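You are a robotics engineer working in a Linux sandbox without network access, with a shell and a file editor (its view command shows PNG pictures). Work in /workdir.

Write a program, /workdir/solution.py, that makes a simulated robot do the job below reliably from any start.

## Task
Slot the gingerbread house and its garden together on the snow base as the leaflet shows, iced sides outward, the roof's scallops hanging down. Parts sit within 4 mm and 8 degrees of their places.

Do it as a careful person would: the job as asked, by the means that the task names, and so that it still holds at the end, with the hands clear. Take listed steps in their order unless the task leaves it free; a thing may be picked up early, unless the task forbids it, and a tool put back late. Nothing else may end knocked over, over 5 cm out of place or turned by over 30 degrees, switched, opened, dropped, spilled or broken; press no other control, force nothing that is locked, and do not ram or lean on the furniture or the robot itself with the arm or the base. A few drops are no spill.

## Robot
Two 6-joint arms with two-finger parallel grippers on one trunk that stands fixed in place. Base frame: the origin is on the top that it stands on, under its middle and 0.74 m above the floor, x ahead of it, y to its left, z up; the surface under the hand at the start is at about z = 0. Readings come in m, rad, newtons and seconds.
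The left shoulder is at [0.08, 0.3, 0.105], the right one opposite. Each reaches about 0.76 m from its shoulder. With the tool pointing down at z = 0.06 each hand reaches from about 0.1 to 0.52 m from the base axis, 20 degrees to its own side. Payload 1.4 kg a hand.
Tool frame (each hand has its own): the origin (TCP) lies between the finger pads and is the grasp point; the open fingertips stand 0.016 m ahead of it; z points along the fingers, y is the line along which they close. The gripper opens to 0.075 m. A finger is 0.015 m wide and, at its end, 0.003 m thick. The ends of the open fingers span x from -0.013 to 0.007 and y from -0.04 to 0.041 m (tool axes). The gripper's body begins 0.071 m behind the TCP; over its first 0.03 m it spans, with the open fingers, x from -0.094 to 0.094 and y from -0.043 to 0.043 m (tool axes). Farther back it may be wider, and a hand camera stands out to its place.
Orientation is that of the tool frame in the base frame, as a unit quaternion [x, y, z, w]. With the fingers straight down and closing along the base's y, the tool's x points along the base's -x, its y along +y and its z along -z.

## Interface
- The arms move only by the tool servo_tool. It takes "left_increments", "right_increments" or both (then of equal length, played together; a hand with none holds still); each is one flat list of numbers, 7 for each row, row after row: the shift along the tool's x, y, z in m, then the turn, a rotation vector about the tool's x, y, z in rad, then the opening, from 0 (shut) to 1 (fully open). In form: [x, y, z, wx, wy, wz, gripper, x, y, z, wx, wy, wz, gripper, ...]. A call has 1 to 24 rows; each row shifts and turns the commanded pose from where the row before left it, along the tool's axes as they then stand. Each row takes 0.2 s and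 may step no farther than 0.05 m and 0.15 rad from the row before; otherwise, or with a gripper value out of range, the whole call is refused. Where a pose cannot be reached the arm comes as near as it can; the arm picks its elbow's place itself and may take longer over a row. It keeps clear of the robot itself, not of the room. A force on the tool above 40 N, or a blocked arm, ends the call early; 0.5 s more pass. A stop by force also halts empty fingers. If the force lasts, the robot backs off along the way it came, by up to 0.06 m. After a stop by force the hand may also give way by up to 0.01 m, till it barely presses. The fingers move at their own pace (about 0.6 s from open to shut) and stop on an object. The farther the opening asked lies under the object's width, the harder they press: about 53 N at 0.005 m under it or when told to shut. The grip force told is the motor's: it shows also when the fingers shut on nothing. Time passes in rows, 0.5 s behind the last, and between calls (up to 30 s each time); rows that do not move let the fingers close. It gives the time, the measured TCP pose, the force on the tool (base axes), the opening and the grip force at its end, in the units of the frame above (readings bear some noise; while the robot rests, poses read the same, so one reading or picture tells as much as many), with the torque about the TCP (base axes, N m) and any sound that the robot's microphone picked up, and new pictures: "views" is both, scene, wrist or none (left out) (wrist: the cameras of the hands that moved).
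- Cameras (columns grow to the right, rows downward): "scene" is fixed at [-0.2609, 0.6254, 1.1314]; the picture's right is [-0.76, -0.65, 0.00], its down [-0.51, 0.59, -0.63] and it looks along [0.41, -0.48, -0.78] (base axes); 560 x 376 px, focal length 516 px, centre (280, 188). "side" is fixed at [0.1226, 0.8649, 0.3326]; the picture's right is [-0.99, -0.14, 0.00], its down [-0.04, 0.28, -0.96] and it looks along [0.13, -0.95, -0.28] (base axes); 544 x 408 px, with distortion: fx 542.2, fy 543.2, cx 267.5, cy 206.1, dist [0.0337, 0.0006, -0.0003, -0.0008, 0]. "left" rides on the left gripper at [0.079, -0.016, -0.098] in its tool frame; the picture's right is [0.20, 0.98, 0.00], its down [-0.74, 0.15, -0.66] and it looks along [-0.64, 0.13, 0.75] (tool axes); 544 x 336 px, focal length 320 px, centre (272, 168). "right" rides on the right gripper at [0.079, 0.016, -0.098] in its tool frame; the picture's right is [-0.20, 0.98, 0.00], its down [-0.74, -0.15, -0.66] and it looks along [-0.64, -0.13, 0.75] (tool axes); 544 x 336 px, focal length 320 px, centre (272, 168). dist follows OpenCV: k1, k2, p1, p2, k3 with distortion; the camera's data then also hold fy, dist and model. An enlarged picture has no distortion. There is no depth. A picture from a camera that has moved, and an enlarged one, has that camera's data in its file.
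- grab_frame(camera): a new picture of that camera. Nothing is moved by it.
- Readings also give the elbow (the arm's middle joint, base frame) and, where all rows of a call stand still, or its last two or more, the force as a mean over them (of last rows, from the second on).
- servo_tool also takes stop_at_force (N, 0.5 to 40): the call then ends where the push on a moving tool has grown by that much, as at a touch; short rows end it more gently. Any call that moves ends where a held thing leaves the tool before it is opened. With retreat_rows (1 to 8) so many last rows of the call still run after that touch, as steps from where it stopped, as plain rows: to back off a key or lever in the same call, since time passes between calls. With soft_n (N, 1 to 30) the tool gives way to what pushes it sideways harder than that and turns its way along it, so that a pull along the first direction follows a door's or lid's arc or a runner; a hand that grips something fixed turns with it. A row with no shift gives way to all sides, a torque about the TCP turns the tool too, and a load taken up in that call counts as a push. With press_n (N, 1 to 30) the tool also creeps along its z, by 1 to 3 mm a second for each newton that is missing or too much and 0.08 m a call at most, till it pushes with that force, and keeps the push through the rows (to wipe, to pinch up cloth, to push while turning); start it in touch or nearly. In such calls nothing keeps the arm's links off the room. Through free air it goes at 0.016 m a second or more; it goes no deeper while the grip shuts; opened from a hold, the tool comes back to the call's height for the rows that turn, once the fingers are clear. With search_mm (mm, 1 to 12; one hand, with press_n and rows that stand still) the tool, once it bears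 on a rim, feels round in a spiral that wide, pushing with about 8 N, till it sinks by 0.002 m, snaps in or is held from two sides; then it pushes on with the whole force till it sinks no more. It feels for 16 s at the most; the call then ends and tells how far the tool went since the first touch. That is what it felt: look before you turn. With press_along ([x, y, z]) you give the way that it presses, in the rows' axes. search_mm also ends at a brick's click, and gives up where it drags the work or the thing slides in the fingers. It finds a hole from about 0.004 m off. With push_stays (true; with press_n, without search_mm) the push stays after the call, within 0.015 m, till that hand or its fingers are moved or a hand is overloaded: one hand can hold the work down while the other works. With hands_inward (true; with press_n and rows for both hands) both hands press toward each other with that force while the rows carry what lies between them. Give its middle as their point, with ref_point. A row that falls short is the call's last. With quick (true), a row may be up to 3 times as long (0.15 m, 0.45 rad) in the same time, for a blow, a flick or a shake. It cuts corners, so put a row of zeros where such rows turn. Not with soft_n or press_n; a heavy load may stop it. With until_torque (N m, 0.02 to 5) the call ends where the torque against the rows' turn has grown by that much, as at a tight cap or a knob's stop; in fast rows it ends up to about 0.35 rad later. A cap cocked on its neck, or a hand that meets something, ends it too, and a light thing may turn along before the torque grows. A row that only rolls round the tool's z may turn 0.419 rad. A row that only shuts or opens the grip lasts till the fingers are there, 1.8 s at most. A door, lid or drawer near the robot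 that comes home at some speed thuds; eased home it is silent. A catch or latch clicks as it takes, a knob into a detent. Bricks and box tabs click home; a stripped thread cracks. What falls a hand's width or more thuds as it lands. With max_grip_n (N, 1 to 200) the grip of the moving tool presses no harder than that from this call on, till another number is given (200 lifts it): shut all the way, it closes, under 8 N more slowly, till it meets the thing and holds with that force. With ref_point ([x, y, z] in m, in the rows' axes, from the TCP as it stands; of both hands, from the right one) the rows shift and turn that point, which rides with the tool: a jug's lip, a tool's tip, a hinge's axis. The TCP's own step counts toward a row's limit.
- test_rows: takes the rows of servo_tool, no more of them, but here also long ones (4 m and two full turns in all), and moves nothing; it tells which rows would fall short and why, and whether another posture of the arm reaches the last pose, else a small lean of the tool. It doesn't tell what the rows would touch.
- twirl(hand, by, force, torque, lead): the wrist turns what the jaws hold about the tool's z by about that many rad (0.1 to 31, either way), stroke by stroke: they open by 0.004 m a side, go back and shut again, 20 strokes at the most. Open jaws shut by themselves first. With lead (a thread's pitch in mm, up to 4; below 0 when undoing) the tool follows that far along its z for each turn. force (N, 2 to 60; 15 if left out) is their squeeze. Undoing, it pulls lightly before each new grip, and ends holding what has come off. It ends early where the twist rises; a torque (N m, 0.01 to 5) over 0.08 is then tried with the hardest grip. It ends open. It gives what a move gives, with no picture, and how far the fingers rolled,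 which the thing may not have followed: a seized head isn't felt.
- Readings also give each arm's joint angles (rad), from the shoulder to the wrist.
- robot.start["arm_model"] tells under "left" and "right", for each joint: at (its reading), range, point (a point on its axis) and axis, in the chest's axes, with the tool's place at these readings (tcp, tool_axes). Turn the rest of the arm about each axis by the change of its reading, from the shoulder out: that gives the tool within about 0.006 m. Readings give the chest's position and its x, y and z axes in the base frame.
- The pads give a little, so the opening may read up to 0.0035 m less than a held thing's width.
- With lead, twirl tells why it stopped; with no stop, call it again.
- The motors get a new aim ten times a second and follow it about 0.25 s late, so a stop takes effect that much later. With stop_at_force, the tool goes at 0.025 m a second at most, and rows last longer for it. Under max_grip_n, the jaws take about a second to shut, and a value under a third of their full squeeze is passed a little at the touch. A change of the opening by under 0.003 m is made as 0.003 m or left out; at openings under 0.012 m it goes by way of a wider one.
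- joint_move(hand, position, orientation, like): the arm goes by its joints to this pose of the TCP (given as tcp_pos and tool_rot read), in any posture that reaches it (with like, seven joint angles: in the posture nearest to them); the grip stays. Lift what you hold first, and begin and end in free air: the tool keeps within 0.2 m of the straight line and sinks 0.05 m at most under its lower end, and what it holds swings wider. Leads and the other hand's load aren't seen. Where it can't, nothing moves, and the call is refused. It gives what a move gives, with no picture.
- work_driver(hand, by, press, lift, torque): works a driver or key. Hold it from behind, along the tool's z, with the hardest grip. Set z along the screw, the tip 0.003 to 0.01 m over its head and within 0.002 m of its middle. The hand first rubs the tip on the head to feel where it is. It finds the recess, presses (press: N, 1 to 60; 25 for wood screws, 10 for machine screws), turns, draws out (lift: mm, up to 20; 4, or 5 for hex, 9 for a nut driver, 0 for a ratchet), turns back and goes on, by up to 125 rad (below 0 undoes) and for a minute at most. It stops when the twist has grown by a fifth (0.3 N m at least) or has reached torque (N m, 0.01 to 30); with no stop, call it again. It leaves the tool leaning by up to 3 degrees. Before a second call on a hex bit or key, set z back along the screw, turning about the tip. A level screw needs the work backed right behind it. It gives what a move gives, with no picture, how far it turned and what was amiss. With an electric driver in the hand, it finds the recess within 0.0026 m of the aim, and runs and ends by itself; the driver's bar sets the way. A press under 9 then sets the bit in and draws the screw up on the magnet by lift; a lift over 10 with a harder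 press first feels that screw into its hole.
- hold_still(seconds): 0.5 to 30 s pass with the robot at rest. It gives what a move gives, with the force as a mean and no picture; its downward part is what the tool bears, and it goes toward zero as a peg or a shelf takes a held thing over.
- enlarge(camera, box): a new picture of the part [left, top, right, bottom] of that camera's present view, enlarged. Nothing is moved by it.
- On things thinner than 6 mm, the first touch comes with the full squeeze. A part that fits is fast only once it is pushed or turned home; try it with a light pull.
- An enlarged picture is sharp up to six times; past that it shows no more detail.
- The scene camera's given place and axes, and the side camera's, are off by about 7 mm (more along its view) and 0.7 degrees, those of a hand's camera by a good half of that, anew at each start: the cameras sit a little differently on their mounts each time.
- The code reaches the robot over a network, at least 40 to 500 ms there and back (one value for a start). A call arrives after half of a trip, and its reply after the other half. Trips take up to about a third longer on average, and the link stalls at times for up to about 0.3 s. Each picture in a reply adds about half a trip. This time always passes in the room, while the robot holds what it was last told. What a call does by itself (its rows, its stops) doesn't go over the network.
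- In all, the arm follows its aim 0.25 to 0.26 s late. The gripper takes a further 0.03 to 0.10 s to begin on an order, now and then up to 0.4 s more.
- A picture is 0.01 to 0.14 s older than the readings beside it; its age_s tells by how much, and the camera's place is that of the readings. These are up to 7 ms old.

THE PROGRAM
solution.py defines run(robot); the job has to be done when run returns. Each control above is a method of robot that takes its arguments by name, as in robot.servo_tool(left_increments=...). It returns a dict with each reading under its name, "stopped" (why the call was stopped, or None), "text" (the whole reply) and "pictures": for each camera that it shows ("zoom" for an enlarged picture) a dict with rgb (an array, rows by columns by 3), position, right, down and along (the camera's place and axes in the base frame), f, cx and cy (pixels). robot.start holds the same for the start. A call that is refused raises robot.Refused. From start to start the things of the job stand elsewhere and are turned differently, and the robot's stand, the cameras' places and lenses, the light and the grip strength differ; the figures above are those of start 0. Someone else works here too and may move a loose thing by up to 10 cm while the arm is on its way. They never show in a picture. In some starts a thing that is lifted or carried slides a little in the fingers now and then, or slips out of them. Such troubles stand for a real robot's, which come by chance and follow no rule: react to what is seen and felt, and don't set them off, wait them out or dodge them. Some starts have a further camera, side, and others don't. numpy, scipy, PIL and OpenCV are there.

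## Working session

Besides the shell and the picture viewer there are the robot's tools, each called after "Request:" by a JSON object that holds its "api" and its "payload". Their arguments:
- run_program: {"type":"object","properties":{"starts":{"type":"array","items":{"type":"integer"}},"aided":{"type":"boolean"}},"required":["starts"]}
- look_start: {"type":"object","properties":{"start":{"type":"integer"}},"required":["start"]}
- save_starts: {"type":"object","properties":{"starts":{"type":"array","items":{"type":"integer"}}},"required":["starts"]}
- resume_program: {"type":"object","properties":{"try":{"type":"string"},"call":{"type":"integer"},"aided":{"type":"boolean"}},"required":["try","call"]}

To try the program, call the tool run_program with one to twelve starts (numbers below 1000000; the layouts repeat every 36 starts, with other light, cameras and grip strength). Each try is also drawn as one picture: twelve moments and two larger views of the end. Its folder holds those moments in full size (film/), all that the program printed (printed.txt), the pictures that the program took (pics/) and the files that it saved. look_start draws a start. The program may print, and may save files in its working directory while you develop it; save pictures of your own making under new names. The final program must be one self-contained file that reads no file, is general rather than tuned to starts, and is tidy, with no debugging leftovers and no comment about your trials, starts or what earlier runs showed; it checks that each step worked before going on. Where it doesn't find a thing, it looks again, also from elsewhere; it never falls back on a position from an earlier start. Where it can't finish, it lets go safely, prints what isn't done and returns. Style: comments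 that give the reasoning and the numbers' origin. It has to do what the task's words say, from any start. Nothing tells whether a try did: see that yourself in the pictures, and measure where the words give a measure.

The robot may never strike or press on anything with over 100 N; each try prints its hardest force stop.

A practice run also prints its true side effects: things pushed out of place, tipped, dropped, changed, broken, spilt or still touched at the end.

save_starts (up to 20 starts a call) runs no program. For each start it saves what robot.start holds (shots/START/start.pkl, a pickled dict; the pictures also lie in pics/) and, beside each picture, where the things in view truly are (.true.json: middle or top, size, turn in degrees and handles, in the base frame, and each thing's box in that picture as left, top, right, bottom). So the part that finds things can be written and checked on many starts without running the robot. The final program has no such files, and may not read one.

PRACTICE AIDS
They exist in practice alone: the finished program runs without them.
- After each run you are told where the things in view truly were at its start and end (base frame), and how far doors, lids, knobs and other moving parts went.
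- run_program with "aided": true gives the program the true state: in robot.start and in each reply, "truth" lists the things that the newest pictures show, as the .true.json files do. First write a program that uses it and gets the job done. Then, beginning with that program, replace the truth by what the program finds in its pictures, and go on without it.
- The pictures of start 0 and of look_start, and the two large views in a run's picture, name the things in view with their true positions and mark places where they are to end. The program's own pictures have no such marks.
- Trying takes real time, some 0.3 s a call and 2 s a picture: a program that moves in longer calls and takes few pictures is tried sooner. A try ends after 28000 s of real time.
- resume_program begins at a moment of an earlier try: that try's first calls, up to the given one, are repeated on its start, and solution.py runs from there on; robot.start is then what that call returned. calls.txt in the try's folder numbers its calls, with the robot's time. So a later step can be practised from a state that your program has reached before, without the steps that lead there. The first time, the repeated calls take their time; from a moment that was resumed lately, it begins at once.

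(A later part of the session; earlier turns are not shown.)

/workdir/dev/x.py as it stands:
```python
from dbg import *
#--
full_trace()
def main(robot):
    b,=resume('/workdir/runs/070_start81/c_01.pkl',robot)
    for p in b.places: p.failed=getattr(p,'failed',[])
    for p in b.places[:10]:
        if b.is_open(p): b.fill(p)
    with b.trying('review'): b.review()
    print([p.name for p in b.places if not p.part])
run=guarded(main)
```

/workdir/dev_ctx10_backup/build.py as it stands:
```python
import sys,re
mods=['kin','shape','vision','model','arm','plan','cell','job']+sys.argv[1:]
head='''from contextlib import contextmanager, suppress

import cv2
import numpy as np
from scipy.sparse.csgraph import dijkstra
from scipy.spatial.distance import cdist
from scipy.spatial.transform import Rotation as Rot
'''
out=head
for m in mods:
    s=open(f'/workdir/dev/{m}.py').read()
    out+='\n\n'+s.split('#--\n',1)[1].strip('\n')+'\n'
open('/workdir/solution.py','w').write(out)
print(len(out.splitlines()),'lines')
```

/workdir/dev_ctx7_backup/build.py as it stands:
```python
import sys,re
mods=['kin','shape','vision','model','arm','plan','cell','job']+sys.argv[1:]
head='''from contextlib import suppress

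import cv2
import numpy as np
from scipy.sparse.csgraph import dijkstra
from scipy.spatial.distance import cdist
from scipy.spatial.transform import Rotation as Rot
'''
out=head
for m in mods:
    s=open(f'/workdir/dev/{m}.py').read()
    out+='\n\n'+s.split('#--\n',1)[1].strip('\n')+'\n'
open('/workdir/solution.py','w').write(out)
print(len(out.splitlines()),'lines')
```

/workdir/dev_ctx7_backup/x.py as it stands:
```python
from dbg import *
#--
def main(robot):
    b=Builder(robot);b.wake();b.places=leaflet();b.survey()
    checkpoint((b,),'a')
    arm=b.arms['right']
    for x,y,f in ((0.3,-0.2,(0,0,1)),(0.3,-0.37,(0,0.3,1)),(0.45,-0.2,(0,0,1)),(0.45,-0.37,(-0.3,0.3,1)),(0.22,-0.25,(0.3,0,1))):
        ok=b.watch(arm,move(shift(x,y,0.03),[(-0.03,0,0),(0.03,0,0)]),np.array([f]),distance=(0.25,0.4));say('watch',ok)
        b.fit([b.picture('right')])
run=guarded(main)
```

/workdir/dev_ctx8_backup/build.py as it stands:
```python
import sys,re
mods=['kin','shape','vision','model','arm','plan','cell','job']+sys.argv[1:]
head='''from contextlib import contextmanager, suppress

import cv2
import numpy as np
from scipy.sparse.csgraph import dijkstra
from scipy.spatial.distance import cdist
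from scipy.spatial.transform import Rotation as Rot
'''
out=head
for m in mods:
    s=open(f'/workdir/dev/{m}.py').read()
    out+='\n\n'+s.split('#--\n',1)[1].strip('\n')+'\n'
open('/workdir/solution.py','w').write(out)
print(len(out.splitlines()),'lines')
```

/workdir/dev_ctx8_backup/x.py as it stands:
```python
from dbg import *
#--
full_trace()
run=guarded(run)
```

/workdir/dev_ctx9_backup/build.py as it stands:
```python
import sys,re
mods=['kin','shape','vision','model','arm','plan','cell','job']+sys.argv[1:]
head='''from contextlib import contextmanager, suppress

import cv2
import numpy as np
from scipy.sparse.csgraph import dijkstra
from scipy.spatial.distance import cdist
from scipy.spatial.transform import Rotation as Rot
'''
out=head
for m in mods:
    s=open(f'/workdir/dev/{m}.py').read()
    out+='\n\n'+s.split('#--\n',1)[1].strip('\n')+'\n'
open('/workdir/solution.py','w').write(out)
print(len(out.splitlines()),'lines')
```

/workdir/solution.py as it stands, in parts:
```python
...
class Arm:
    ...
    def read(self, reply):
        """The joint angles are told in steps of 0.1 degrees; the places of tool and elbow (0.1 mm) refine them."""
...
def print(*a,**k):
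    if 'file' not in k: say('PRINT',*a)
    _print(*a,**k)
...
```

```bash
cd /workdir/dev; awk '/===== window gable/{c++} c==1' /workdir/runs/071_start81/log.txt | cut -c1-190 | sed -n 3,16p; grep SLIDEMISS /workdir/runs/071_start81/log.txt | cut -c1-190; sed 's/@RUN/070_start81/; s/@CK/02/; s/@UPTO/3/' x_res.py > x.py; python3 build.py dbg x
```

```text
[173 273]   > next_leg (0) window gable EMPTY right [ 475. -200.   12.] [0. 0. 0.] -> window gable [447.  25.  27.] [  0.   0. 180.] grasp [ 0.   3.5 72.1] [180.  30.  90.] w7
[182 290] fit 9 0.7s x4W share 0.70 | right f320 0.64 d[ 0.1  0.2  0.3  0.5 -1.1 -0.5]
      window 0.70 at [ 473.4 -195.9   12. ] [-0.2 10.  -0.7] sd [ 0.5  2.7  1.1 12.   5.   4.1]
[184 292]   settle (2) [ 0.3  1.3 -0.7 -5.4 -0.3 -1.6] (0.002, 3)
[184 292]   > approach (11) right tcp [ 473.5 -160.4  138.9] [167.9  26.8  83.3] open 21.3 F0.1 
[190 300] fit 10 0.4s x2 share 0.49 | right f320 0.52 d[ 0.6 -0.1  0.6  0.8  0.7  0.4]
      window 0.49 at [ 474.7 -195.9   11.9] [-0.1  3.7  0.3] sd [0.3 1.4 0.3 4.9 4.  2.6]
[193 305]   settle (3) [-0.2  0.5 -0.3 -2.2  0.2  1. ] (0.0012,)
[195 310]   > pinch (1) right tcp [ 474.4 -192.3   82.4] [-179.6   30.2   90.5] open 7.0 F2.4 2.40
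[197 314]   > pinch (1) right tcp [ 474.7 -192.2   82.3] [-179.7   30.2   90.4] open 6.9 F4.2 4.20
[197 314]   > take (13) right tcp [ 474.7 -192.2   82.3] [-179.7   30.2   90.4] open 6.9 F4.2 
[198 318]   > lift (1) right tcp [ 474.9 -192.1  103.2] [-179.6   30.2   90.4] open 6.9 F4.5 
[207 349] fit 11 0.6s x1 share 0.76 | right f320 0.76 d[-0.8  0.   0.1  1.3  0.4 -0.9] | left f492 0.85 d[-0.4 -0.7  0.1  0.9  0.6  0.5] | left f320 0.95 d[-0.4 -0.7  0.1  0.9  0.6  0.5]
      window 0.76 at [447.5  23.4  98.4] [   0.6   -0.2 -179.3] sd [0.2 0.1 0.2 1.7 2.5 1.6]
[208 351] SLIDEMISS 4.1 right window [5.4 1.6 1.3] in tool [  3.    1.    2.7 -12.3  12.    6.4] dq [ 3.  10.4 -2.  11.   5.2 -1.7]
[340 626] SLIDEMISS 4.0 right None [0.4 0.  1.9] in tool [ 3.3  0.4  2.3 -1.4 11.   1.7] dq [ 2.8  3.9  5.7  1.7  5.1 -0.7]
[346 635] SLIDEMISS 5.2 right roof [-4.6 -6.1 -2.8] in tool [ 2.8  0.5  4.3 -3.8  9.1  4.7] dq [ 2.3  8.3  4.6 -2.1  2.1  3.1]
[355 665] SLIDEMISS 4.9 right roof [-1.1 -0.4  0.9] in tool [ 2.2 -4.3  0.5 14.6  4.2  2.4] dq [-0.1  0.4  6.7  8.1  7.  -1.5]
[478 881] SLIDEMISS 5.2 right None [-0.6  1.2  1.2] in tool [ 2.3 -2.3  4.1 14.   5.6 -1. ] dq [0.2 7.1 6.8 2.9 0.2 3.4]
2500 lines
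```

Request:
{"api": "resume_program", "payload": {"try": "070_start81", "call": 612}}

```text
start 81: the program ran to its end; ended at 1427 s after 95 calls; force stops 0; side effects: none; picture: runs/072_start81/film.png
truly, at the start (base frame, m): gingerbread side wall middle [0.19, 0.15, 0.047], turned -90.0 degrees; gingerbread side wall middle [0.26, 0.15, 0.047], turned -90.0 degrees; gingerbread door gable middle [0.35, -0.3, 0.071], turned -90.0 degrees; gingerbread window gable middle [0.434, -0.295, 0.071], turned -90.0 degrees; gingerbread roof panel middle [0.34, 0.15, 0.045], turned -90.0 degrees; gingerbread roof panel middle [0.415, 0.15, 0.045], turned -90.0 degrees; gingerbread ridge strip middle [0.25, 0.292, 0.026], turned -90.0 degrees; gingerbread chimney middle [0.066, -0.445, 0.018], turned -144.0 degrees; gumdrop middle [0.209, -0.399, 0.02], turned -4.0 degrees; peppermint stick middle [0.335, -0.445, 0.042], turned -90.0 degrees; gingerbread fence middle [0.19, -0.255, 0.03], turned -90.0 degrees; gumdrop middle [0.412, -0.483, 0.02], turned 99.0 degrees; peppermint stick middle [0.405, -0.445, 0.042], turned -90.0 degrees; gingerbread fence middle [0.19, -0.345, 0.03], turned -90.0 degrees; gingerbread fir tree middle [0.27, -0.255, 0.05], turned -90.0 degrees; gingerbread man middle [0.27, -0.34, 0.047], turned -90.0 degrees
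truly, at the end (base frame, m): gingerbread side wall middle [0.344, -0.031, 0.052], turned 180.0 degrees; gingerbread side wall middle [0.344, -0.121, 0.052], turned 0.0 degrees; gingerbread door gable middle [0.292, -0.076, 0.086], turned -90.0 degrees; gingerbread window gable middle [0.396, -0.076, 0.086], turned 90.0 degrees; gingerbread roof panel middle [0.34, 0.15, 0.045], turned -90.0 degrees; gingerbread roof panel middle [0.415, 0.15, 0.045], turned -90.0 degrees; gingerbread ridge strip middle [0.25, 0.292, 0.026], turned -90.0 degrees; gingerbread chimney middle [0.066, -0.445, 0.018], turned -144.0 degrees; gumdrop middle [0.209, -0.399, 0.02], turned -4.0 degrees; peppermint stick middle [0.252, -0.05, 0.047], turned -165.0 degrees; gingerbread fence middle [0.188, -0.015, 0.035], turned -90.0 degrees; gumdrop middle [0.412, -0.483, 0.02], turned 99.0 degrees; peppermint stick middle [0.252, -0.101, 0.047], turned 59.0 degrees; gingerbread fence middle [0.188, -0.135, 0.035], turned -90.0 degrees; gingerbread fir tree middle [0.238, -0.004, 0.055], turned -90.0 degrees; gingerbread man middle [0.238, -0.148, 0.052], turned -90.0 degrees
['left roof', 'right roof', 'ridge', 'back gumdrop', 'front gumdrop', 'chimney']
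```

```bash
cd /workdir/dev && python3 build.py && wc -l ../solution.py && awk 'length>130' ../solution.py | wc -l; python3 -m pyflakes ../solution.py 2>&1 | head; grep -nE "open\(|pickle|truth|np\.load|imwrite|CHECKP" ../solution.py | head; python3 -c "import ast;ast.parse(open('/workdir/solution.py').read());print('ok')"; ls /tmp/smoke.py && python3 /tmp/smoke.py
```

```text
2327 lines
2327 ../solution.py
0
python3.13: No module named pyflakes
2297:    def is_open(self, place):
2309:                if self.is_open(place):
ok
/tmp/smoke.py
[]
```

```bash
cp /workdir/solution.py /workdir/solution_final_v1.py; rm -rf /workdir/dev_ctx17_backup; cp -r /workdir/dev /workdir/dev_ctx17_backup; df -h /workdir | tail -1; sed -n 1,60p /workdir/solution.py; tail -60 /workdir/solution.py
```

```text
/dev/vda        252G   37G   45G  46% /
"""Slots the gingerbread house and its garden together on the snow base.

The slots leave under 1 mm of play, while the arms' readings are off by several mm and degrees. So all that counts is
measured in pictures: a model of the kit is fitted to their edges, which tells where the hand, the part in it and the
slot truly are. One hand carries a part while the other hand's camera watches it from the side.

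For each place of the leaflet, in its order, the program plans a grasp (standing the part down to grip it anew if no
grasp suits both ends), checks that the part is still there, grips it gently, aims, lowers it in short stages and looks
at where it has come to rest. A part that is gone is searched for, and a step that fails is planned again another way.
At the end it looks over the whole work, mends what it can and prints what is not done.
"""
from contextlib import contextmanager, suppress

import cv2
import numpy as np
from scipy.sparse.csgraph import dijkstra
from scipy.spatial.distance import cdist
from scipy.spatial.transform import Rotation as Rot


# ---------------------------------------------------------------------------------------------------------------
# Poses (4 x 4 matrices, also in stacks) and the arm's kinematics. The link lengths are those of arm_model.
# ---------------------------------------------------------------------------------------------------------------
SIDE = {'left': 1, 'right': -1}
DOWN = np.diag([-1.0, 1.0, -1.0, 1.0])  # the tool pointing down and closing along y
LOW = np.array([-2.583, -1.536, 0.035, -1.536, 0.035, -2.059])
HIGH = np.array([3.019, 2.059, 3.054, 1.536, 3.107, 2.059])
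UPPER_ARM, FOREARM, WRIST, HAND = 0.264, np.array([0.245, 0, 0.06]), 0.074, np.array([-0.044, 0, -0.1663])


def shift(x, y=None, z=None):
    p = np.asarray(x if y is None else (x, y, z), float)
    T = np.tile(np.eye(4), p.shape[:-1] + (1, 1))
    T[..., :3, 3] = p
    return T


def turn(axis, angle):
    """A turn about x (0), y (1) or z (2)."""
    T = np.tile(np.eye(4), np.shape(angle) + (1, 1))
    i, j = (axis + 1) % 3, (axis + 2) % 3
    T[..., i, i] = T[..., j, j] = np.cos(angle)
    T[..., j, i] = np.sin(angle)
    T[..., i, j] = -T[..., j, i]
    return T


def pose(R, p=(0, 0, 0)):
    T = shift(p)
    T[:3, :3] = R
    return T


def inv(T):
    out = np.array(T)
    out[..., :3, :3] = np.swapaxes(T[..., :3, :3], -1, -2)
    out[..., :3, 3:] = -out[..., :3, :3] @ T[..., :3, 3:]
    return out


        overview = self.snapshots
        for place in self.places:
            if part := place.part:
                with self.trying(place.name):
                    share = self.polish(Tie(part, None, part.T, NUDGED), overview)
                    doubtful = share < SURE if part.name in SWEETS else share < SEEN and self.likeness(part, overview) < -0.05
                    if doubtful or not place.holds(part):
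                        self.confirm(place)
                    place.seen = part.T

    def straighten(self, place):
        """The gables have play in the walls, and stay leaning once their load is off their feet. The ridge, gripped
        where it is and drawn back along its length, takes them along. Tells whether that was called for."""
        ridge = place.part
        # The rest of the task's 4 mm is left for the error of the fit and for the sweets' play in their rings.
        if not ridge or abs((ridge.T - place.T)[0, 3]) < 0.0015:
            return False
        leg = self.plan(ridge, Place(place.name, place.kind, place.T, 0))[1]
        if not leg:
            raise NoWay('no hand can get at the ridge')
        with self.holding(leg):
            upright = shift((place.T - ridge.T)[0, 3], 0, 0) @ leg.arm.tool()
            leg.arm.slide(upright, 0.001)
            leg.arm.settle(upright, np.zeros(3), 0.001, 3)
        for rider in self.places:
            if rider.part and place in rider.carriers:
                rider.part.T = rider.goal()
        return True

    def is_open(self, place):
        """Whether a place is empty, all that it needs is there, and nothing has been built on it."""
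        built_on = any(other.part and place in other.needs for other in self.places)
        return not place.part and not built_on and all(need.part for need in place.needs)

    def build(self):
        self.wake()
        with self.trying('survey'):
            self.survey()
        ridge, = (place for place in self.places if place.kind == 'ridge')
        for rounds_left in (3, 2, 1, 0):
            for place in self.places:
                if self.is_open(place):
                    self.fill(place)
            with self.trying('review'):
                self.review()
                if rounds_left and self.straighten(ridge):
                    continue
                if not any(map(self.is_open, self.places)):
                    return


def run(robot):
    builder = Builder(robot)
    with builder.trying('start'):
        builder.build()
        for arm in builder.arms.values():
            with builder.trying('parking'):
                builder.park(arm)
    undone = [place.name for place in builder.places if not (place.part and place.holds(place.part, place.T))]
    print('Not done: ' + ', '.join(undone) if undone else 'The house and its garden stand.')
```

Request:
{"api": "run_program", "payload": {"starts": [20,21,22,23,24,25]}}

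```text
start 20: the program ran to its end; ended at 2633 s after 1352 calls; force stops 0; side effects: none; picture: runs/073_start20/film.png
truly, at the start (base frame, m): gingerbread side wall middle [0.24, 0.25, 0.047], turned -90.0 degrees; gingerbread side wall middle [0.31, 0.25, 0.047], turned -90.0 degrees; gingerbread door gable middle [0.4, -0.2, 0.071], turned -90.0 degrees; gingerbread window gable middle [0.475, -0.2, 0.071], turned -90.0 degrees; gingerbread roof panel middle [0.39, 0.25, 0.045], turned -90.0 degrees; gingerbread roof panel middle [0.465, 0.25, 0.045], turned -90.0 degrees; gingerbread ridge strip middle [0.3, 0.392, 0.026], turned -90.0 degrees; gingerbread chimney middle [0.364, -0.159, 0.027], turned 51.0 degrees; gumdrop middle [0.433, -0.299, 0.02], turned -131.0 degrees; peppermint stick middle [0.385, -0.345, 0.042], turned -90.0 degrees; gingerbread fence middle [0.24, -0.155, 0.03], turned -90.0 degrees; gumdrop middle [0.516, -0.288, 0.009], turned -102.0 degrees; peppermint stick middle [0.455, -0.345, 0.042], turned -90.0 degrees; gingerbread fence middle [0.24, -0.245, 0.03], turned -90.0 degrees; gingerbread fir tree middle [0.32, -0.155, 0.05], turned -90.0 degrees; gingerbread man middle [0.32, -0.24, 0.047], turned -90.0 degrees
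truly, at the end (base frame, m): gingerbread side wall middle [0.394, -0.019, 0.052], turned 0.0 degrees; gingerbread side wall middle [0.395, 0.071, 0.052], turned 180.0 degrees; gingerbread door gable middle [0.342, 0.026, 0.086], turned -90.0 degrees; gingerbread window gable middle [0.446, 0.026, 0.086], turned 90.0 degrees; gingerbread roof panel middle [0.394, 0.067, 0.106], turned 180.0 degrees; gingerbread roof panel middle [0.394, -0.015, 0.106], turned 0.0 degrees; gingerbread ridge strip middle [0.394, 0.027, 0.14], turned -90.0 degrees; gingerbread chimney middle [0.394, 0.027, 0.159], turned -90.0 degrees; gumdrop middle [0.426, 0.027, 0.152], turned -58.0 degrees; peppermint stick middle [0.302, 0.05, 0.047], turned -15.0 degrees; gingerbread fence middle [0.238, -0.035, 0.035], turned -90.0 degrees; gumdrop middle [0.363, 0.027, 0.152], turned -60.0 degrees; peppermint stick middle [0.302, -0.002, 0.047], turned -163.0 degrees; gingerbread fence middle [0.238, 0.085, 0.035], turned -90.0 degrees; gingerbread fir tree middle [0.288, 0.096, 0.055], turned -90.0 degrees; gingerbread man middle [0.288, -0.048, 0.052], turned -90.0 degrees
The house and its garden stand.

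start 21: the program ran to its end; ended at 2392 s after 1418 calls; force stops 0; side effects: none; picture: runs/073_start21/film.png
truly, at the start (base frame, m): gingerbread side wall middle [0.24, 0.25, 0.047], turned -90.0 degrees; gingerbread side wall middle [0.31, 0.25, 0.047], turned -90.0 degrees; gingerbread door gable middle [0.4, -0.2, 0.071], turned -90.0 degrees; gingerbread window gable middle [0.475, -0.2, 0.071], turned -90.0 degrees; gingerbread roof panel middle [0.39, 0.25, 0.045], turned -90.0 degrees; gingerbread roof panel middle [0.465, 0.25, 0.045], turned -90.0 degrees; gingerbread ridge strip middle [0.3, 0.392, 0.026], turned -90.0 degrees; gingerbread chimney middle [0.347, -0.427, 0.01], turned -136.0 degrees; gumdrop middle [0.437, -0.128, 0.02], turned -3.0 degrees; peppermint stick middle [0.385, -0.345, 0.042], turned -90.0 degrees; gingerbread fence middle [0.24, -0.155, 0.03], turned -90.0 degrees; gumdrop middle [0.522, -0.305, 0.008], turned -97.0 degrees; peppermint stick middle [0.455, -0.345, 0.042], turned -90.0 degrees; gingerbread fence middle [0.24, -0.245, 0.03], turned -90.0 degrees; gingerbread fir tree middle [0.32, -0.155, 0.05], turned -90.0 degrees; gingerbread man middle [0.32, -0.24, 0.047], turned -90.0 degrees
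truly, at the end (base frame, m): gingerbread side wall middle [0.396, -0.019, 0.052], turned 0.0 degrees; gingerbread side wall middle [0.396, 0.07, 0.052], turned -180.0 degrees; gingerbread door gable middle [0.344, 0.025, 0.086], turned -90.0 degrees; gingerbread window gable middle [0.448, 0.026, 0.086], turned 90.0 degrees; gingerbread roof panel middle [0.393, 0.066, 0.106], turned -180.0 degrees; gingerbread roof panel middle [0.394, -0.015, 0.106], turned 0.0 degrees; gingerbread ridge strip middle [0.398, 0.025, 0.14], turned -90.0 degrees; gingerbread chimney middle [0.398, 0.026, 0.159], turned -90.0 degrees; gumdrop middle [0.429, 0.025, 0.152], turned 94.0 degrees; peppermint stick middle [0.302, 0.05, 0.047], turned -15.0 degrees; gingerbread fence middle [0.238, 0.085, 0.035], turned -90.0 degrees; gumdrop middle [0.365, 0.023, 0.152], turned 30.0 degrees; peppermint stick middle [0.302, -0.001, 0.047], turned -180.0 degrees; gingerbread fence middle [0.238, -0.035, 0.035], turned -90.0 degrees; gingerbread fir tree middle [0.288, 0.097, 0.055], turned -90.0 degrees; gingerbread man middle [0.288, -0.048, 0.052], turned -90.0 degrees
front gumdrop: the part has moved
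Not done: ridge, back gumdrop, front gumdrop

start 22: the program ran to its end; ended at 2071 s after 1258 calls; force stops 0; side effects: none; picture: runs/073_start22/film.png
truly, at the start (base frame, m): gingerbread side wall middle [0.24, 0.25, 0.047], turned -90.0 degrees; gingerbread side wall middle [0.31, 0.25, 0.047], turned -90.0 degrees; gingerbread door gable middle [0.4, -0.2, 0.071], turned -90.0 degrees; gingerbread window gable middle [0.475, -0.2, 0.071], turned -90.0 degrees; gingerbread roof panel middle [0.39, 0.25, 0.045], turned -90.0 degrees; gingerbread roof panel middle [0.465, 0.25, 0.045], turned -90.0 degrees; gingerbread ridge strip middle [0.3, 0.392, 0.026], turned -90.0 degrees; gingerbread chimney middle [0.258, -0.386, 0.027], turned -91.0 degrees; gumdrop middle [0.351, -0.171, 0.02], turned 166.0 degrees; peppermint stick middle [0.385, -0.345, 0.042], turned -90.0 degrees; gingerbread fence middle [0.24, -0.155, 0.03], turned -90.0 degrees; gumdrop middle [0.434, -0.391, 0.02], turned -108.0 degrees; peppermint stick middle [0.455, -0.345, 0.042], turned -90.0 degrees; gingerbread fence middle [0.24, -0.245, 0.03], turned -90.0 degrees; gingerbread fir tree middle [0.32, -0.155, 0.05], turned -90.0 degrees; gingerbread man middle [0.32, -0.24, 0.047], turned -90.0 degrees
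truly, at the end (base frame, m): gingerbread side wall middle [0.396, 0.071, 0.052], turned 180.0 degrees; gingerbread side wall middle [0.395, -0.019, 0.052], turned 0.0 degrees; gingerbread door gable middle [0.343, 0.026, 0.086], turned -90.0 degrees; gingerbread window gable middle [0.447, 0.026, 0.086], turned 90.0 degrees; gingerbread roof panel middle [0.395, 0.067, 0.106], turned 180.0 degrees; gingerbread roof panel middle [0.394, -0.015, 0.106], turned 0.0 degrees; gingerbread ridge strip middle [0.397, 0.027, 0.14], turned -90.0 degrees; gingerbread chimney middle [0.396, 0.027, 0.159], turned -1.0 degrees; gumdrop middle [0.366, 0.027, 0.152], turned -91.0 degrees; peppermint stick middle [0.303, 0.05, 0.047], turned -15.0 degrees; gingerbread fence middle [0.238, -0.035, 0.035], turned -90.0 degrees; gumdrop middle [0.427, 0.027, 0.152], turned 76.0 degrees; peppermint stick middle [0.302, -0.001, 0.047], turned 179.0 degrees; gingerbread fence middle [0.238, 0.084, 0.035], turned -90.0 degrees; gingerbread fir tree middle [0.288, 0.096, 0.055], turned -90.0 degrees; gingerbread man middle [0.288, -0.047, 0.052], turned -90.0 degrees
The house and its garden stand.

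start 23: the program ran to its end; ended at 2476 s after 1150 calls; force stops 0; side effects: none; picture: runs/073_start23/film.png
truly, at the start (base frame, m): gingerbread side wall middle [0.24, 0.25, 0.047], turned -90.0 degrees; gingerbread side wall middle [0.31, 0.25, 0.047], turned -90.0 degrees; gingerbread door gable middle [0.4, -0.2, 0.071], turned -90.0 degrees; gingerbread window gable middle [0.475, -0.2, 0.071], turned -90.0 degrees; gingerbread roof panel middle [0.39, 0.25, 0.045], turned -90.0 degrees; gingerbread roof panel middle [0.465, 0.25, 0.045], turned -90.0 degrees; gingerbread ridge strip middle [0.3, 0.392, 0.026], turned -90.0 degrees; gingerbread chimney middle [0.366, -0.172, 0.027], turned 116.0 degrees; gumdrop middle [0.294, -0.296, 0.02], turned 148.0 degrees; peppermint stick middle [0.385, -0.345, 0.042], turned -90.0 degrees; gingerbread fence middle [0.24, -0.155, 0.03], turned -90.0 degrees; gumdrop middle [0.436, -0.313, 0.02], turned -126.0 degrees; peppermint stick middle [0.455, -0.345, 0.042], turned -90.0 degrees; gingerbread fence middle [0.24, -0.245, 0.03], turned -90.0 degrees; gingerbread fir tree middle [0.32, -0.155, 0.05], turned -90.0 degrees; gingerbread man middle [0.32, -0.24, 0.047], turned -90.0 degrees
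truly, at the end (base frame, m): gingerbread side wall middle [0.394, -0.02, 0.052], turned 0.0 degrees; gingerbread side wall middle [0.395, 0.07, 0.052], turned -180.0 degrees; gingerbread door gable middle [0.342, 0.025, 0.086], turned -90.0 degrees; gingerbread window gable middle [0.447, 0.025, 0.086], turned 90.0 degrees; gingerbread roof panel middle [0.396, 0.066, 0.106], turned -180.0 degrees; gingerbread roof panel middle [0.395, -0.016, 0.106], turned 0.0 degrees; gingerbread ridge strip middle [0.394, 0.026, 0.14], turned -90.0 degrees; gingerbread chimney middle [0.394, 0.026, 0.159], turned -180.0 degrees; gumdrop middle [0.363, 0.026, 0.152], turned 152.0 degrees; peppermint stick middle [0.302, 0.05, 0.047], turned -15.0 degrees; gingerbread fence middle [0.238, -0.036, 0.035], turned -90.0 degrees; gumdrop middle [0.425, 0.026, 0.152], turned 54.0 degrees; peppermint stick middle [0.302, -0.001, 0.047], turned -180.0 degrees; gingerbread fence middle [0.238, 0.084, 0.035], turned -90.0 degrees; gingerbread fir tree middle [0.288, 0.097, 0.055], turned -90.0 degrees; gingerbread man middle [0.288, -0.047, 0.052], turned -90.0 degrees
The house and its garden stand.

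start 24: the program ran to its end; ended at 4489 s after 2658 calls; force stops 0; side effects: none; picture: runs/073_start24/film.png
truly, at the start (base frame, m): gingerbread side wall middle [0.24, 0.25, 0.047], turned -90.0 degrees; gingerbread side wall middle [0.31, 0.25, 0.047], turned -90.0 degrees; gingerbread door gable middle [0.4, -0.2, 0.071], turned -90.0 degrees; gingerbread window gable middle [0.475, -0.2, 0.071], turned -90.0 degrees; gingerbread roof panel middle [0.39, 0.25, 0.045], turned -90.0 degrees; gingerbread roof panel middle [0.465, 0.25, 0.045], turned -90.0 degrees; gingerbread ridge strip middle [0.3, 0.392, 0.026], turned -90.0 degrees; gingerbread chimney middle [0.42, -0.373, 0.027], turned -131.0 degrees; gumdrop middle [0.192, -0.184, 0.008], turned -99.0 degrees; peppermint stick middle [0.385, -0.345, 0.042], turned -90.0 degrees; gingerbread fence middle [0.24, -0.155, 0.03], turned -90.0 degrees; gumdrop middle [0.364, -0.263, 0.02], turned 9.0 degrees; peppermint stick middle [0.455, -0.345, 0.042], turned -90.0 degrees; gingerbread fence middle [0.24, -0.245, 0.03], turned -90.0 degrees; gingerbread fir tree middle [0.32, -0.155, 0.05], turned -90.0 degrees; gingerbread man middle [0.32, -0.24, 0.047], turned -90.0 degrees
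truly, at the end (base frame, m): gingerbread side wall middle [0.396, -0.019, 0.052], turned 0.0 degrees; gingerbread side wall middle [0.396, 0.071, 0.052], turned -180.0 degrees; gingerbread door gable middle [0.343, 0.026, 0.086], turned -90.0 degrees; gingerbread window gable middle [0.447, 0.026, 0.086], turned 90.0 degrees; gingerbread roof panel middle [0.395, 0.067, 0.106], turned -180.0 degrees; gingerbread roof panel middle [0.395, -0.015, 0.106], turned 0.0 degrees; gingerbread ridge strip middle [0.396, 0.026, 0.14], turned -89.0 degrees; gingerbread chimney middle [0.397, 0.026, 0.159], turned 180.0 degrees; gumdrop middle [0.364, 0.026, 0.152], turned 113.0 degrees; peppermint stick middle [0.303, 0.051, 0.047], turned -26.0 degrees; gingerbread fence middle [0.238, 0.085, 0.035], turned -90.0 degrees; gumdrop middle [0.428, 0.026, 0.152], turned -75.0 degrees; peppermint stick middle [0.303, -0.002, 0.047], turned 165.0 degrees; gingerbread fence middle [0.238, -0.035, 0.035], turned -90.0 degrees; gingerbread fir tree middle [0.288, 0.096, 0.055], turned -90.0 degrees; gingerbread man middle [0.288, -0.048, 0.052], turned -90.0 degrees
front gumdrop: the part has moved
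front gumdrop: the part has moved
front gumdrop: the part has moved
The house and its garden stand.

start 25: the program ran to its end; ended at 2392 s after 1256 calls; force stops 0; side effects: none; picture: runs/073_start25/film.png
truly, at the start (base frame, m): gingerbread side wall middle [0.24, 0.2, 0.047], turned -90.0 degrees; gingerbread side wall middle [0.31, 0.2, 0.047], turned -90.0 degrees; gingerbread door gable middle [0.4, -0.25, 0.071], turned -90.0 degrees; gingerbread window gable middle [0.475, -0.25, 0.071], turned -90.0 degrees; gingerbread roof panel middle [0.39, 0.2, 0.045], turned -90.0 degrees; gingerbread roof panel middle [0.465, 0.2, 0.045], turned -90.0 degrees; gingerbread ridge strip middle [0.3, 0.342, 0.026], turned -90.0 degrees; gingerbread chimney middle [0.318, -0.477, 0.01], turned -1.0 degrees; gumdrop middle [0.213, -0.358, 0.02], turned -54.0 degrees; peppermint stick middle [0.385, -0.395, 0.042], turned -90.0 degrees; gingerbread fence middle [0.24, -0.205, 0.03], turned -90.0 degrees; peppermint stick middle [0.455, -0.395, 0.042], turned -90.0 degrees; gingerbread fence middle [0.24, -0.295, 0.03], turned -90.0 degrees; gingerbread fir tree middle [0.32, -0.205, 0.05], turned -90.0 degrees; gingerbread man middle [0.32, -0.29, 0.047], turned -90.0 degrees; snow base middle [0.35, -0.025, 0.018], turned -90.0 degrees
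truly, at the end (base frame, m): gingerbread side wall middle [0.395, 0.021, 0.052], turned -180.0 degrees; gingerbread side wall middle [0.395, -0.069, 0.052], turned 0.0 degrees; gingerbread door gable middle [0.342, -0.024, 0.086], turned -90.0 degrees; gingerbread window gable middle [0.446, -0.024, 0.086], turned 90.0 degrees; gingerbread roof panel middle [0.394, 0.017, 0.106], turned -180.0 degrees; gingerbread roof panel middle [0.393, -0.065, 0.106], turned 0.0 degrees; gingerbread ridge strip middle [0.396, -0.023, 0.14], turned -90.0 degrees; gingerbread chimney middle [0.396, -0.023, 0.159], turned -180.0 degrees; gumdrop middle [0.426, -0.023, 0.152], turned -82.0 degrees; peppermint stick middle [0.302, 0.0, 0.047], turned -16.0 degrees; gingerbread fence middle [0.238, 0.035, 0.035], turned -90.0 degrees; gumdrop middle [0.364, -0.023, 0.152], turned 127.0 degrees; peppermint stick middle [0.302, -0.052, 0.047], turned -165.0 degrees; gingerbread fence middle [0.238, -0.085, 0.035], turned -90.0 degrees; gingerbread fir tree middle [0.287, 0.047, 0.055], turned -90.0 degrees; gingerbread man middle [0.288, -0.097, 0.052], turned -90.0 degrees
front gumdrop: the gumdrop is not where it should be
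The house and its garden stand.
```

View /workdir/runs/073_start21/film.png

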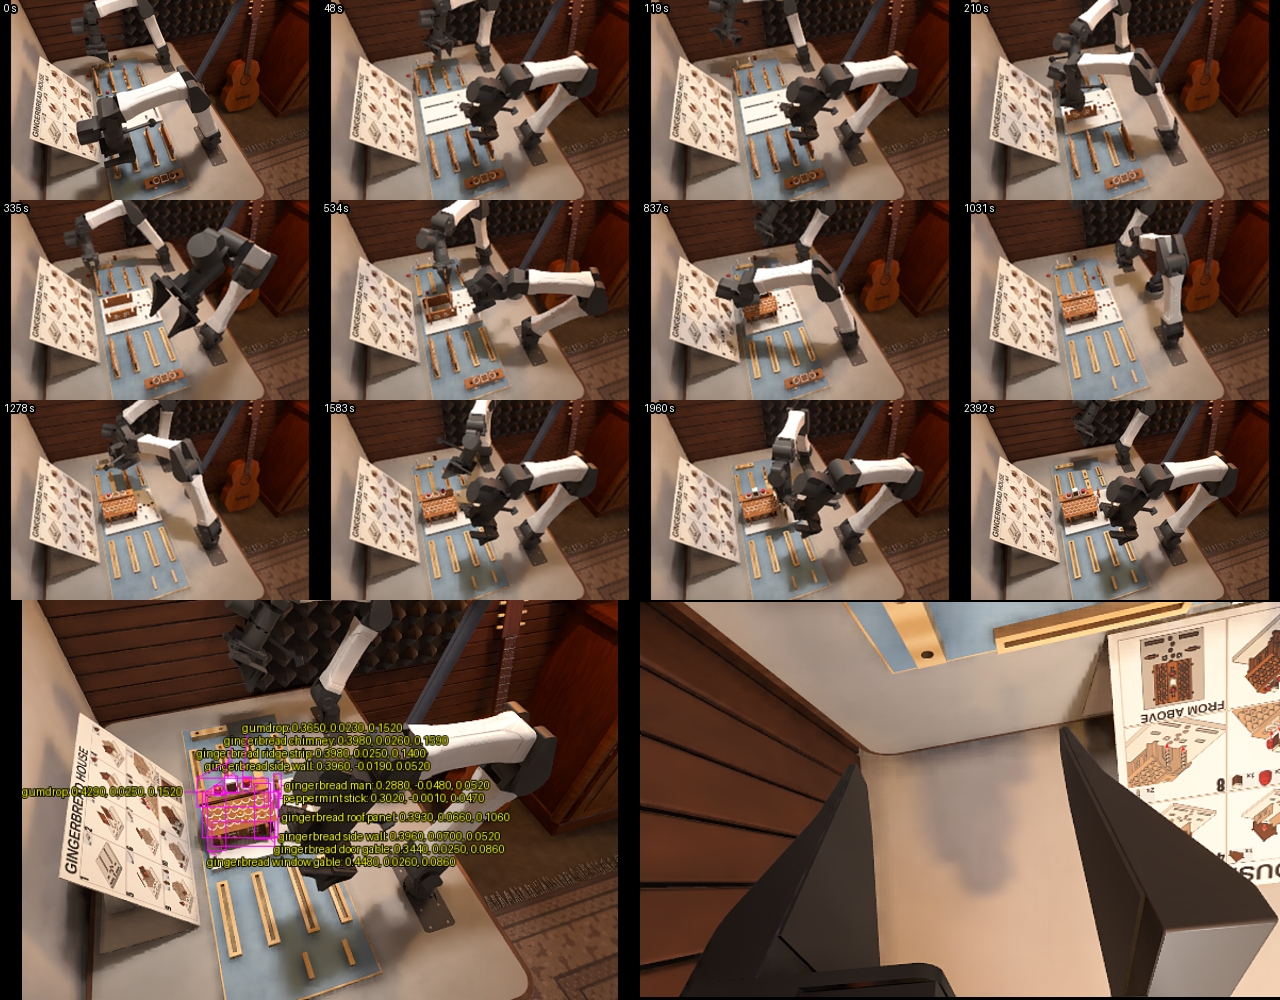

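```bash
cd /workdir/runs/073_start21; ls; ls pics | wc -l; tail -5 calls.txt | cut -c1-250; grep -n "def holds" -A22 /workdir/solution.py; grep -n "def goal" -A22 /workdir/solution.py
```

```text
calls.txt
film
film.png
pics
printed.txt
solution.py
978
1414 2373.3 s servo_tool
1415 2374.1 s joint_move
1416 2374.2 s grab_frame
1417 2390.7 s servo_tool
1418 2391.5 s joint_move
1048:    def holds(self):
1049-        """Whether something is between the closed fingers. Shut on nothing, they would show a force too."""
1050-        return self.squeeze > 0.6 and self.opening > 0.004
1051-
1052-    def load(self):
1053-        """Points on what the hand holds, in the tool's frame."""
1054-        return move(self.seat, SKINS[self.held.name]) if self.held else None
1055-
1056-    def send(self, commands, **options):
1057-        """Plays commanded joint angles, one a row. The robot rounds increments to 4 places, so that is done here too."""
1058-        if np.isnan(commands).any():
1059-            raise NoWay('out of reach')
1060-        rows = []
1061-        for q in commands:
1062-            target = links(self.hand, np.clip(q, LOW + 0.01, HIGH - 0.01))[6]
1063-            step = twist(inv(self.command) @ target)
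1064-            count = int(max(np.linalg.norm(step[:3]) / 0.048, np.linalg.norm(step[3:]) / 0.145)) + 1  # within a row's limits
1065-            for T in between(self.command, target, count):
1066-                row = twist(inv(self.command) @ T).round(4)
1067-                self.command = self.command @ screw(row)
1068-                rows.append([*row, self.grip])
1069-        self.order = np.array(commands[-1])
1070-        self.play_rows(rows, **options)
--
1815:    def holds(self, part, T=None):
1816-        """Whether the part sits at its goal (or at T) as closely as the task asks: tips and middle within 4 mm, not tilted."""
1817-        T, points = self.goal() if T is None else T, np.vstack([TIPS[self.kind], part.shape.middle])
1818-        miss = np.linalg.norm(move(part.T @ GRASPS[self.kind].symmetries, points) - move(T, points), axis=2)
1819-        return miss.max(1).min() < 0.004 and part.T[:3, 2] @ T[:3, 2] > np.cos(np.radians(7))
1820-
1821-
1822-def leaflet():
1823-    """The places, in the leaflet's order."""
1824-    walls = [Place(f'{name} wall', 'wall', at(HOUSE_X, HOUSE_Y + 45 * s, SLOT_Z, -90 * s), 10) for name, s in SIDE.items()]
1825-    gables = [Place(f'{kind} gable', kind, at(HOUSE_X + 52 * s, HOUSE_Y, SNOW_Z, 90 + 90 * s), 60,
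1826-                    [((0, -45 * s, 35), walls[0]), ((0, 45 * s, 35), walls[1])]) for kind, s in (('window', 1), ('door', -1))]
1827-    slope = shift(-LUG / 1000, 0, (SLOPE - LUG) / 1000) @ turn(1, np.pi / 4) @ shift(-0.0035, 0, 0)
1828-    roofs = [Place(f'{name} roof', 'roof', at(HOUSE_X, HOUSE_Y, SNOW_Z, -90 * s) @ slope, 0,
1829-                   [((0, 52 * s, 0), gables[0]), ((0, -52 * s, 0), gables[1])]) for name, s in SIDE.items()]
1830-    top = SNOW_Z + SHOULDER
1831-    ridge = Place('ridge', 'ridge', at(HOUSE_X, HOUSE_Y, top), 11.7,
1832-                  [((52, 0, 10), gables[0]), ((-52, 0, 10), gables[1])], roofs)
1833-    sweets = [Place(name, name.split()[-1], at(HOUSE_X + x, HOUSE_Y, top + 8), 6, [((d, 0, 0), ridge) for d in (-9, 9)])
1834-              for name, x in (('back gumdrop', 31), ('front gumdrop', -31), ('chimney', 0))]
1835-    garden = [Place(name, name.split()[-1], at(x, HOUSE_Y + y, SLOT_Z), 10)
1836-              for name, x, y in (('left stick', 302, 26), ('right stick', 302, -26), ('tree', 288, 72), ('man', 288, -72),
1837-                                 ('left fence', 238, 60), ('right fence', 238, -60))]
1806:    def goal(self):
1807-        """The place, shifted and turned about the upright to where the parts that carry it truly stand."""
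1808-        if not self.anchors or not all(place.part for place in self.carriers):
1809-            return self.T
1810-        drawn = move(self.T, np.array([point for point, place in self.anchors]) / 1000)
1811-        true = np.array([move(place.part.T @ inv(place.T), p) for p, (_, place) in zip(drawn, self.anchors)])
1812-        a, b = ((p - p.mean(0)) @ (1, 1j, 0) for p in (drawn, true))
1813-        return shift(true.mean(0)) @ turn(2, np.angle(np.vdot(a, b))) @ shift(-drawn.mean(0)) @ self.T
1814-
1815-    def holds(self, part, T=None):
1816-        """Whether the part sits at its goal (or at T) as closely as the task asks: tips and middle within 4 mm, not tilted."""
1817-        T, points = self.goal() if T is None else T, np.vstack([TIPS[self.kind], part.shape.middle])
1818-        miss = np.linalg.norm(move(part.T @ GRASPS[self.kind].symmetries, points) - move(T, points), axis=2)
1819-        return miss.max(1).min() < 0.004 and part.T[:3, 2] @ T[:3, 2] > np.cos(np.radians(7))
1820-
1821-
1822-def leaflet():
1823-    """The places, in the leaflet's order."""
1824-    walls = [Place(f'{name} wall', 'wall', at(HOUSE_X, HOUSE_Y + 45 * s, SLOT_Z, -90 * s), 10) for name, s in SIDE.items()]
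1825-    gables = [Place(f'{kind} gable', kind, at(HOUSE_X + 52 * s, HOUSE_Y, SNOW_Z, 90 + 90 * s), 60,
1826-                    [((0, -45 * s, 35), walls[0]), ((0, 45 * s, 35), walls[1])]) for kind, s in (('window', 1), ('door', -1))]
1827-    slope = shift(-LUG / 1000, 0, (SLOPE - LUG) / 1000) @ turn(1, np.pi / 4) @ shift(-0.0035, 0, 0)
1828-    roofs = [Place(f'{name} roof', 'roof', at(HOUSE_X, HOUSE_Y, SNOW_Z, -90 * s) @ slope, 0,
```

```bash
cd /workdir/runs/073_start21; tail -150 calls.txt | awk '{printf "%s:%s:%s ", $1,$2,substr($4,1,2)}'; echo; ls pics | tail -70 | tr '\n' ' '; echo; sed -n '/def review/,/def is_open/p' /workdir/solution.py | head -30; sed -n '/def holding/,/^    def /p' /workdir/solution.py; sed -n '/    def slide/,/^    def /p;/    def settle/,/^    def /p' /workdir/solution.py
```

```text
1269:2059.5:se 1270:2061.9:se 1271:2062.0:gr 1272:2063.0:se 1273:2063.8:se 1274:2064.6:jo 1275:2065.8:se 1276:2067.6:se 1277:2073.0:se 1278:2074.6:se 1279:2075.4:jo 1280:2096.7:se 1281:2102.1:se 1282:2107.4:se 1283:2109.0:se 1284:2109.8:jo 1285:2109.8:gr 1286:2110.0:en 1287:2110.1:gr 1288:2111.7:se 1289:2112.5:se 1290:2113.3:se 1291:2114.1:se 1292:2114.9:jo 1293:2115.0:gr 1294:2115.1:en 1295:2115.2:gr 1296:2117.5:se 1297:2119.1:se 1298:2120.7:se 1299:2120.8:gr 1300:2120.9:en 1301:2121.0:gr 1302:2123.5:se 1303:2123.5:gr 1304:2123.7:en 1305:2123.8:gr 1306:2125.6:se 1307:2128.0:se 1308:2128.1:gr 1309:2128.2:en 1310:2128.3:gr 1311:2156.9:se 1312:2161.1:se 1313:2161.8:jo 1314:2163.1:se 1315:2168.5:se 1316:2171.3:se 1317:2172.1:jo 1318:2173.2:se 1319:2178.2:se 1320:2179.0:jo 1321:2179.1:gr 1322:2181.7:se 1323:2181.8:gr 1324:2182.9:se 1325:2183.7:se 1326:2184.5:jo 1327:2185.7:se 1328:2186.9:se 1329:2188.0:se 1330:2189.8:se 1331:2195.1:se 1332:2195.8:jo 1333:2204.0:se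 1334:2209.4:se 1335:2210.6:se 1336:2211.4:jo 1337:2211.5:gr 1338:2211.6:en 1339:2211.7:gr 1340:2213.6:se 1341:2214.3:jo 1342:2214.4:gr 1343:2214.6:en 1344:2214.7:gr 1345:2216.9:se 1346:2217.0:gr 1347:2217.1:en 1348:2217.2:gr 1349:2219.6:se 1350:2219.7:gr 1351:2219.8:en 1352:2220.0:gr 1353:2221.8:se 1354:2224.0:se 1355:2224.1:gr 1356:2224.2:en 1357:2224.3:gr 1358:2230.6:se 1359:2233.4:se 1360:2234.2:jo 1361:2235.8:se 1362:2241.6:se 1363:2243.5:se 1364:2244.3:jo 1365:2244.4:gr 1366:2250.4:se 1367:2255.9:se 1368:2257.7:se 1369:2258.5:jo 1370:2258.6:gr 1371:2264.2:se 1372:2265.3:se 1373:2266.1:jo 1374:2270.9:se 1375:2271.7:jo 1376:2271.7:gr 1377:2277.7:se 1378:2278.6:se 1379:2279.4:jo 1380:2279.5:gr 1381:2288.0:se 1382:2289.2:se 1383:2290.0:jo 1384:2290.1:gr 1385:2295.7:se 1386:2296.5:jo 1387:2296.6:gr 1388:2303.8:se 1389:2306.2:se 1390:2307.0:jo 1391:2312.6:se 1392:2313.5:jo 1393:2313.6:gr 1394:2318.6:se 1395:2319.4:jo 1396:2319.4:gr 1397:2327.8:se 1398:2329.4:se 1399:2330.2:jo 1400:2335.9:se 1401:2336.7:jo 1402:2336.8:gr 1403:2342.0:se 1404:2342.8:jo 1405:2342.8:gr 1406:2351.5:se 1407:2353.7:se 1408:2354.5:jo 1409:2360.3:se 1410:2362.1:se 1411:2362.9:jo 1412:2362.9:gr 1413:2369.0:se 1414:2373.3:se 1415:2374.1:jo 1416:2374.2:gr 1417:2390.7:se 1418:2391.5:jo 
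921_left.json 921_left.png 923_right.json 923_right.png 924_zoom.json 924_zoom.png 925_left.json 925_left.png 928_right.json 928_right.png 929_zoom.json 929_zoom.png 930_left.json 930_left.png 935_right.json 935_right.png 936_zoom.json 936_zoom.png 937_left.json 937_left.png 943_right.json 943_right.png 944_zoom.json 944_zoom.png 945_left.json 945_left.png 949_right.json 949_right.png 950_zoom.json 950_zoom.png 951_left.json 951_left.png 953_right.json 953_right.png 954_zoom.json 954_zoom.png 955_left.json 955_left.png 958_right.json 958_right.png 959_zoom.json 959_zoom.png 960_left.json 960_left.png 963_right.json 963_right.png 964_zoom.json 964_zoom.png 965_left.json 965_left.png 967_right.json 967_right.png 968_zoom.json 968_zoom.png 969_left.json 969_left.png 972_right.json 972_right.png 973_zoom.json 973_zoom.png 974_left.json 974_left.png 981_left.json 981_left.png 985_left.json 985_left.png 990_left.json 990_left.png 994_left.json 994_left.png 
    def review(self):
        """Looks at the work from all round, since a later step may have upset an earlier one."""
        self.snapshots = []
        corners = np.array([(0.24, -0.05, 0.03), (0.24, 0.1, 0.03), (0.45, 0.025, 0.16)])
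        for arm in self.arms.values():
            self.make_room(arm)
            for facing in ((-1, 0.4 * SIDE[arm.hand], 1), (0.1, SIDE[arm.hand], 0.9)):
                self.snapshot(arm, corners, [facing], (0.27, 0.4))
        overview = self.snapshots
        for place in self.places:
            if part := place.part:
                with self.trying(place.name):
                    share = self.polish(Tie(part, None, part.T, NUDGED), overview)
                    doubtful = share < SURE if part.name in SWEETS else share < SEEN and self.likeness(part, overview) < -0.05
                    if doubtful or not place.holds(part):
                        self.confirm(place)
                    place.seen = part.T

    def straighten(self, place):
        """The gables have play in the walls, and stay leaning once their load is off their feet. The ridge, gripped
        where it is and drawn back along its length, takes them along. Tells whether that was called for."""
        ridge = place.part
        # The rest of the task's 4 mm is left for the error of the fit and for the sweets' play in their rings.
        if not ridge or abs((ridge.T - place.T)[0, 3]) < 0.0015:
            return False
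        leg = self.plan(ridge, Place(place.name, place.kind, place.T, 0))[1]
        if not leg:
            raise NoWay('no hand can get at the ridge')
        with self.holding(leg):
            upright = shift((place.T - ridge.T)[0, 3], 0, 0) @ leg.arm.tool()
    def holding(self, leg):
        """Grips a part. Whatever happens then, the hand ends open and drawn back."""
        arm, self.snapshots = leg.arm, []
        self.approach(leg)
        try:
            self.take(leg)
            yield
        finally:
            self.scenery()
            arm.held = None
            arm.open_to(leg.opening)
            with suppress(NoWay):
                arm.slide(arm.withdrawn(arm.tool(), leg.back))

    def lift(self, leg):
    def slide(self, T, step=0.004):
        """Moves the tool on a straight line, by about `step` a row."""
        way = twist(inv(self.tool()) @ T)
        count = int(max(np.linalg.norm(way[:3]), 0.15 * np.linalg.norm(way[3:])) / step) + 1
        self.trace(between(self.tool(), T, count))

    def trace(self, poses):
    def settle(self, T, point, within=0.001, tries=6):
        """Nudges the joints till `point` (in the tool's frame) and the tool's axes are where T puts them.
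        A joint that is right is left slack; one that sticks gets a little more each time."""
        extra = np.zeros(6)
        for k in range(tries + 1):
            miss = twist(inv(self.tool() @ shift(point)) @ T @ shift(point))
            error = self.joints(T) - self.q - self.errors[2] * self.play
            if k == tries or (np.linalg.norm(miss[:3]) < within and np.linalg.norm(miss[3:]) < 8 * within):
                return miss
            way = np.sign(error) * (np.abs(error) > 0.0012)
            before = self.q
            nudge = error - self.errors[2] * (way - self.play) + way * (self.friction(self.q) + extra)
            self.send([self.q + nudge * np.abs(way)])
            extra = np.where((way * (self.q - before) < 0.6 * np.abs(error)) & (way != 0), extra + 0.002, 0)

    def wrist_plan(self, T, points):
```

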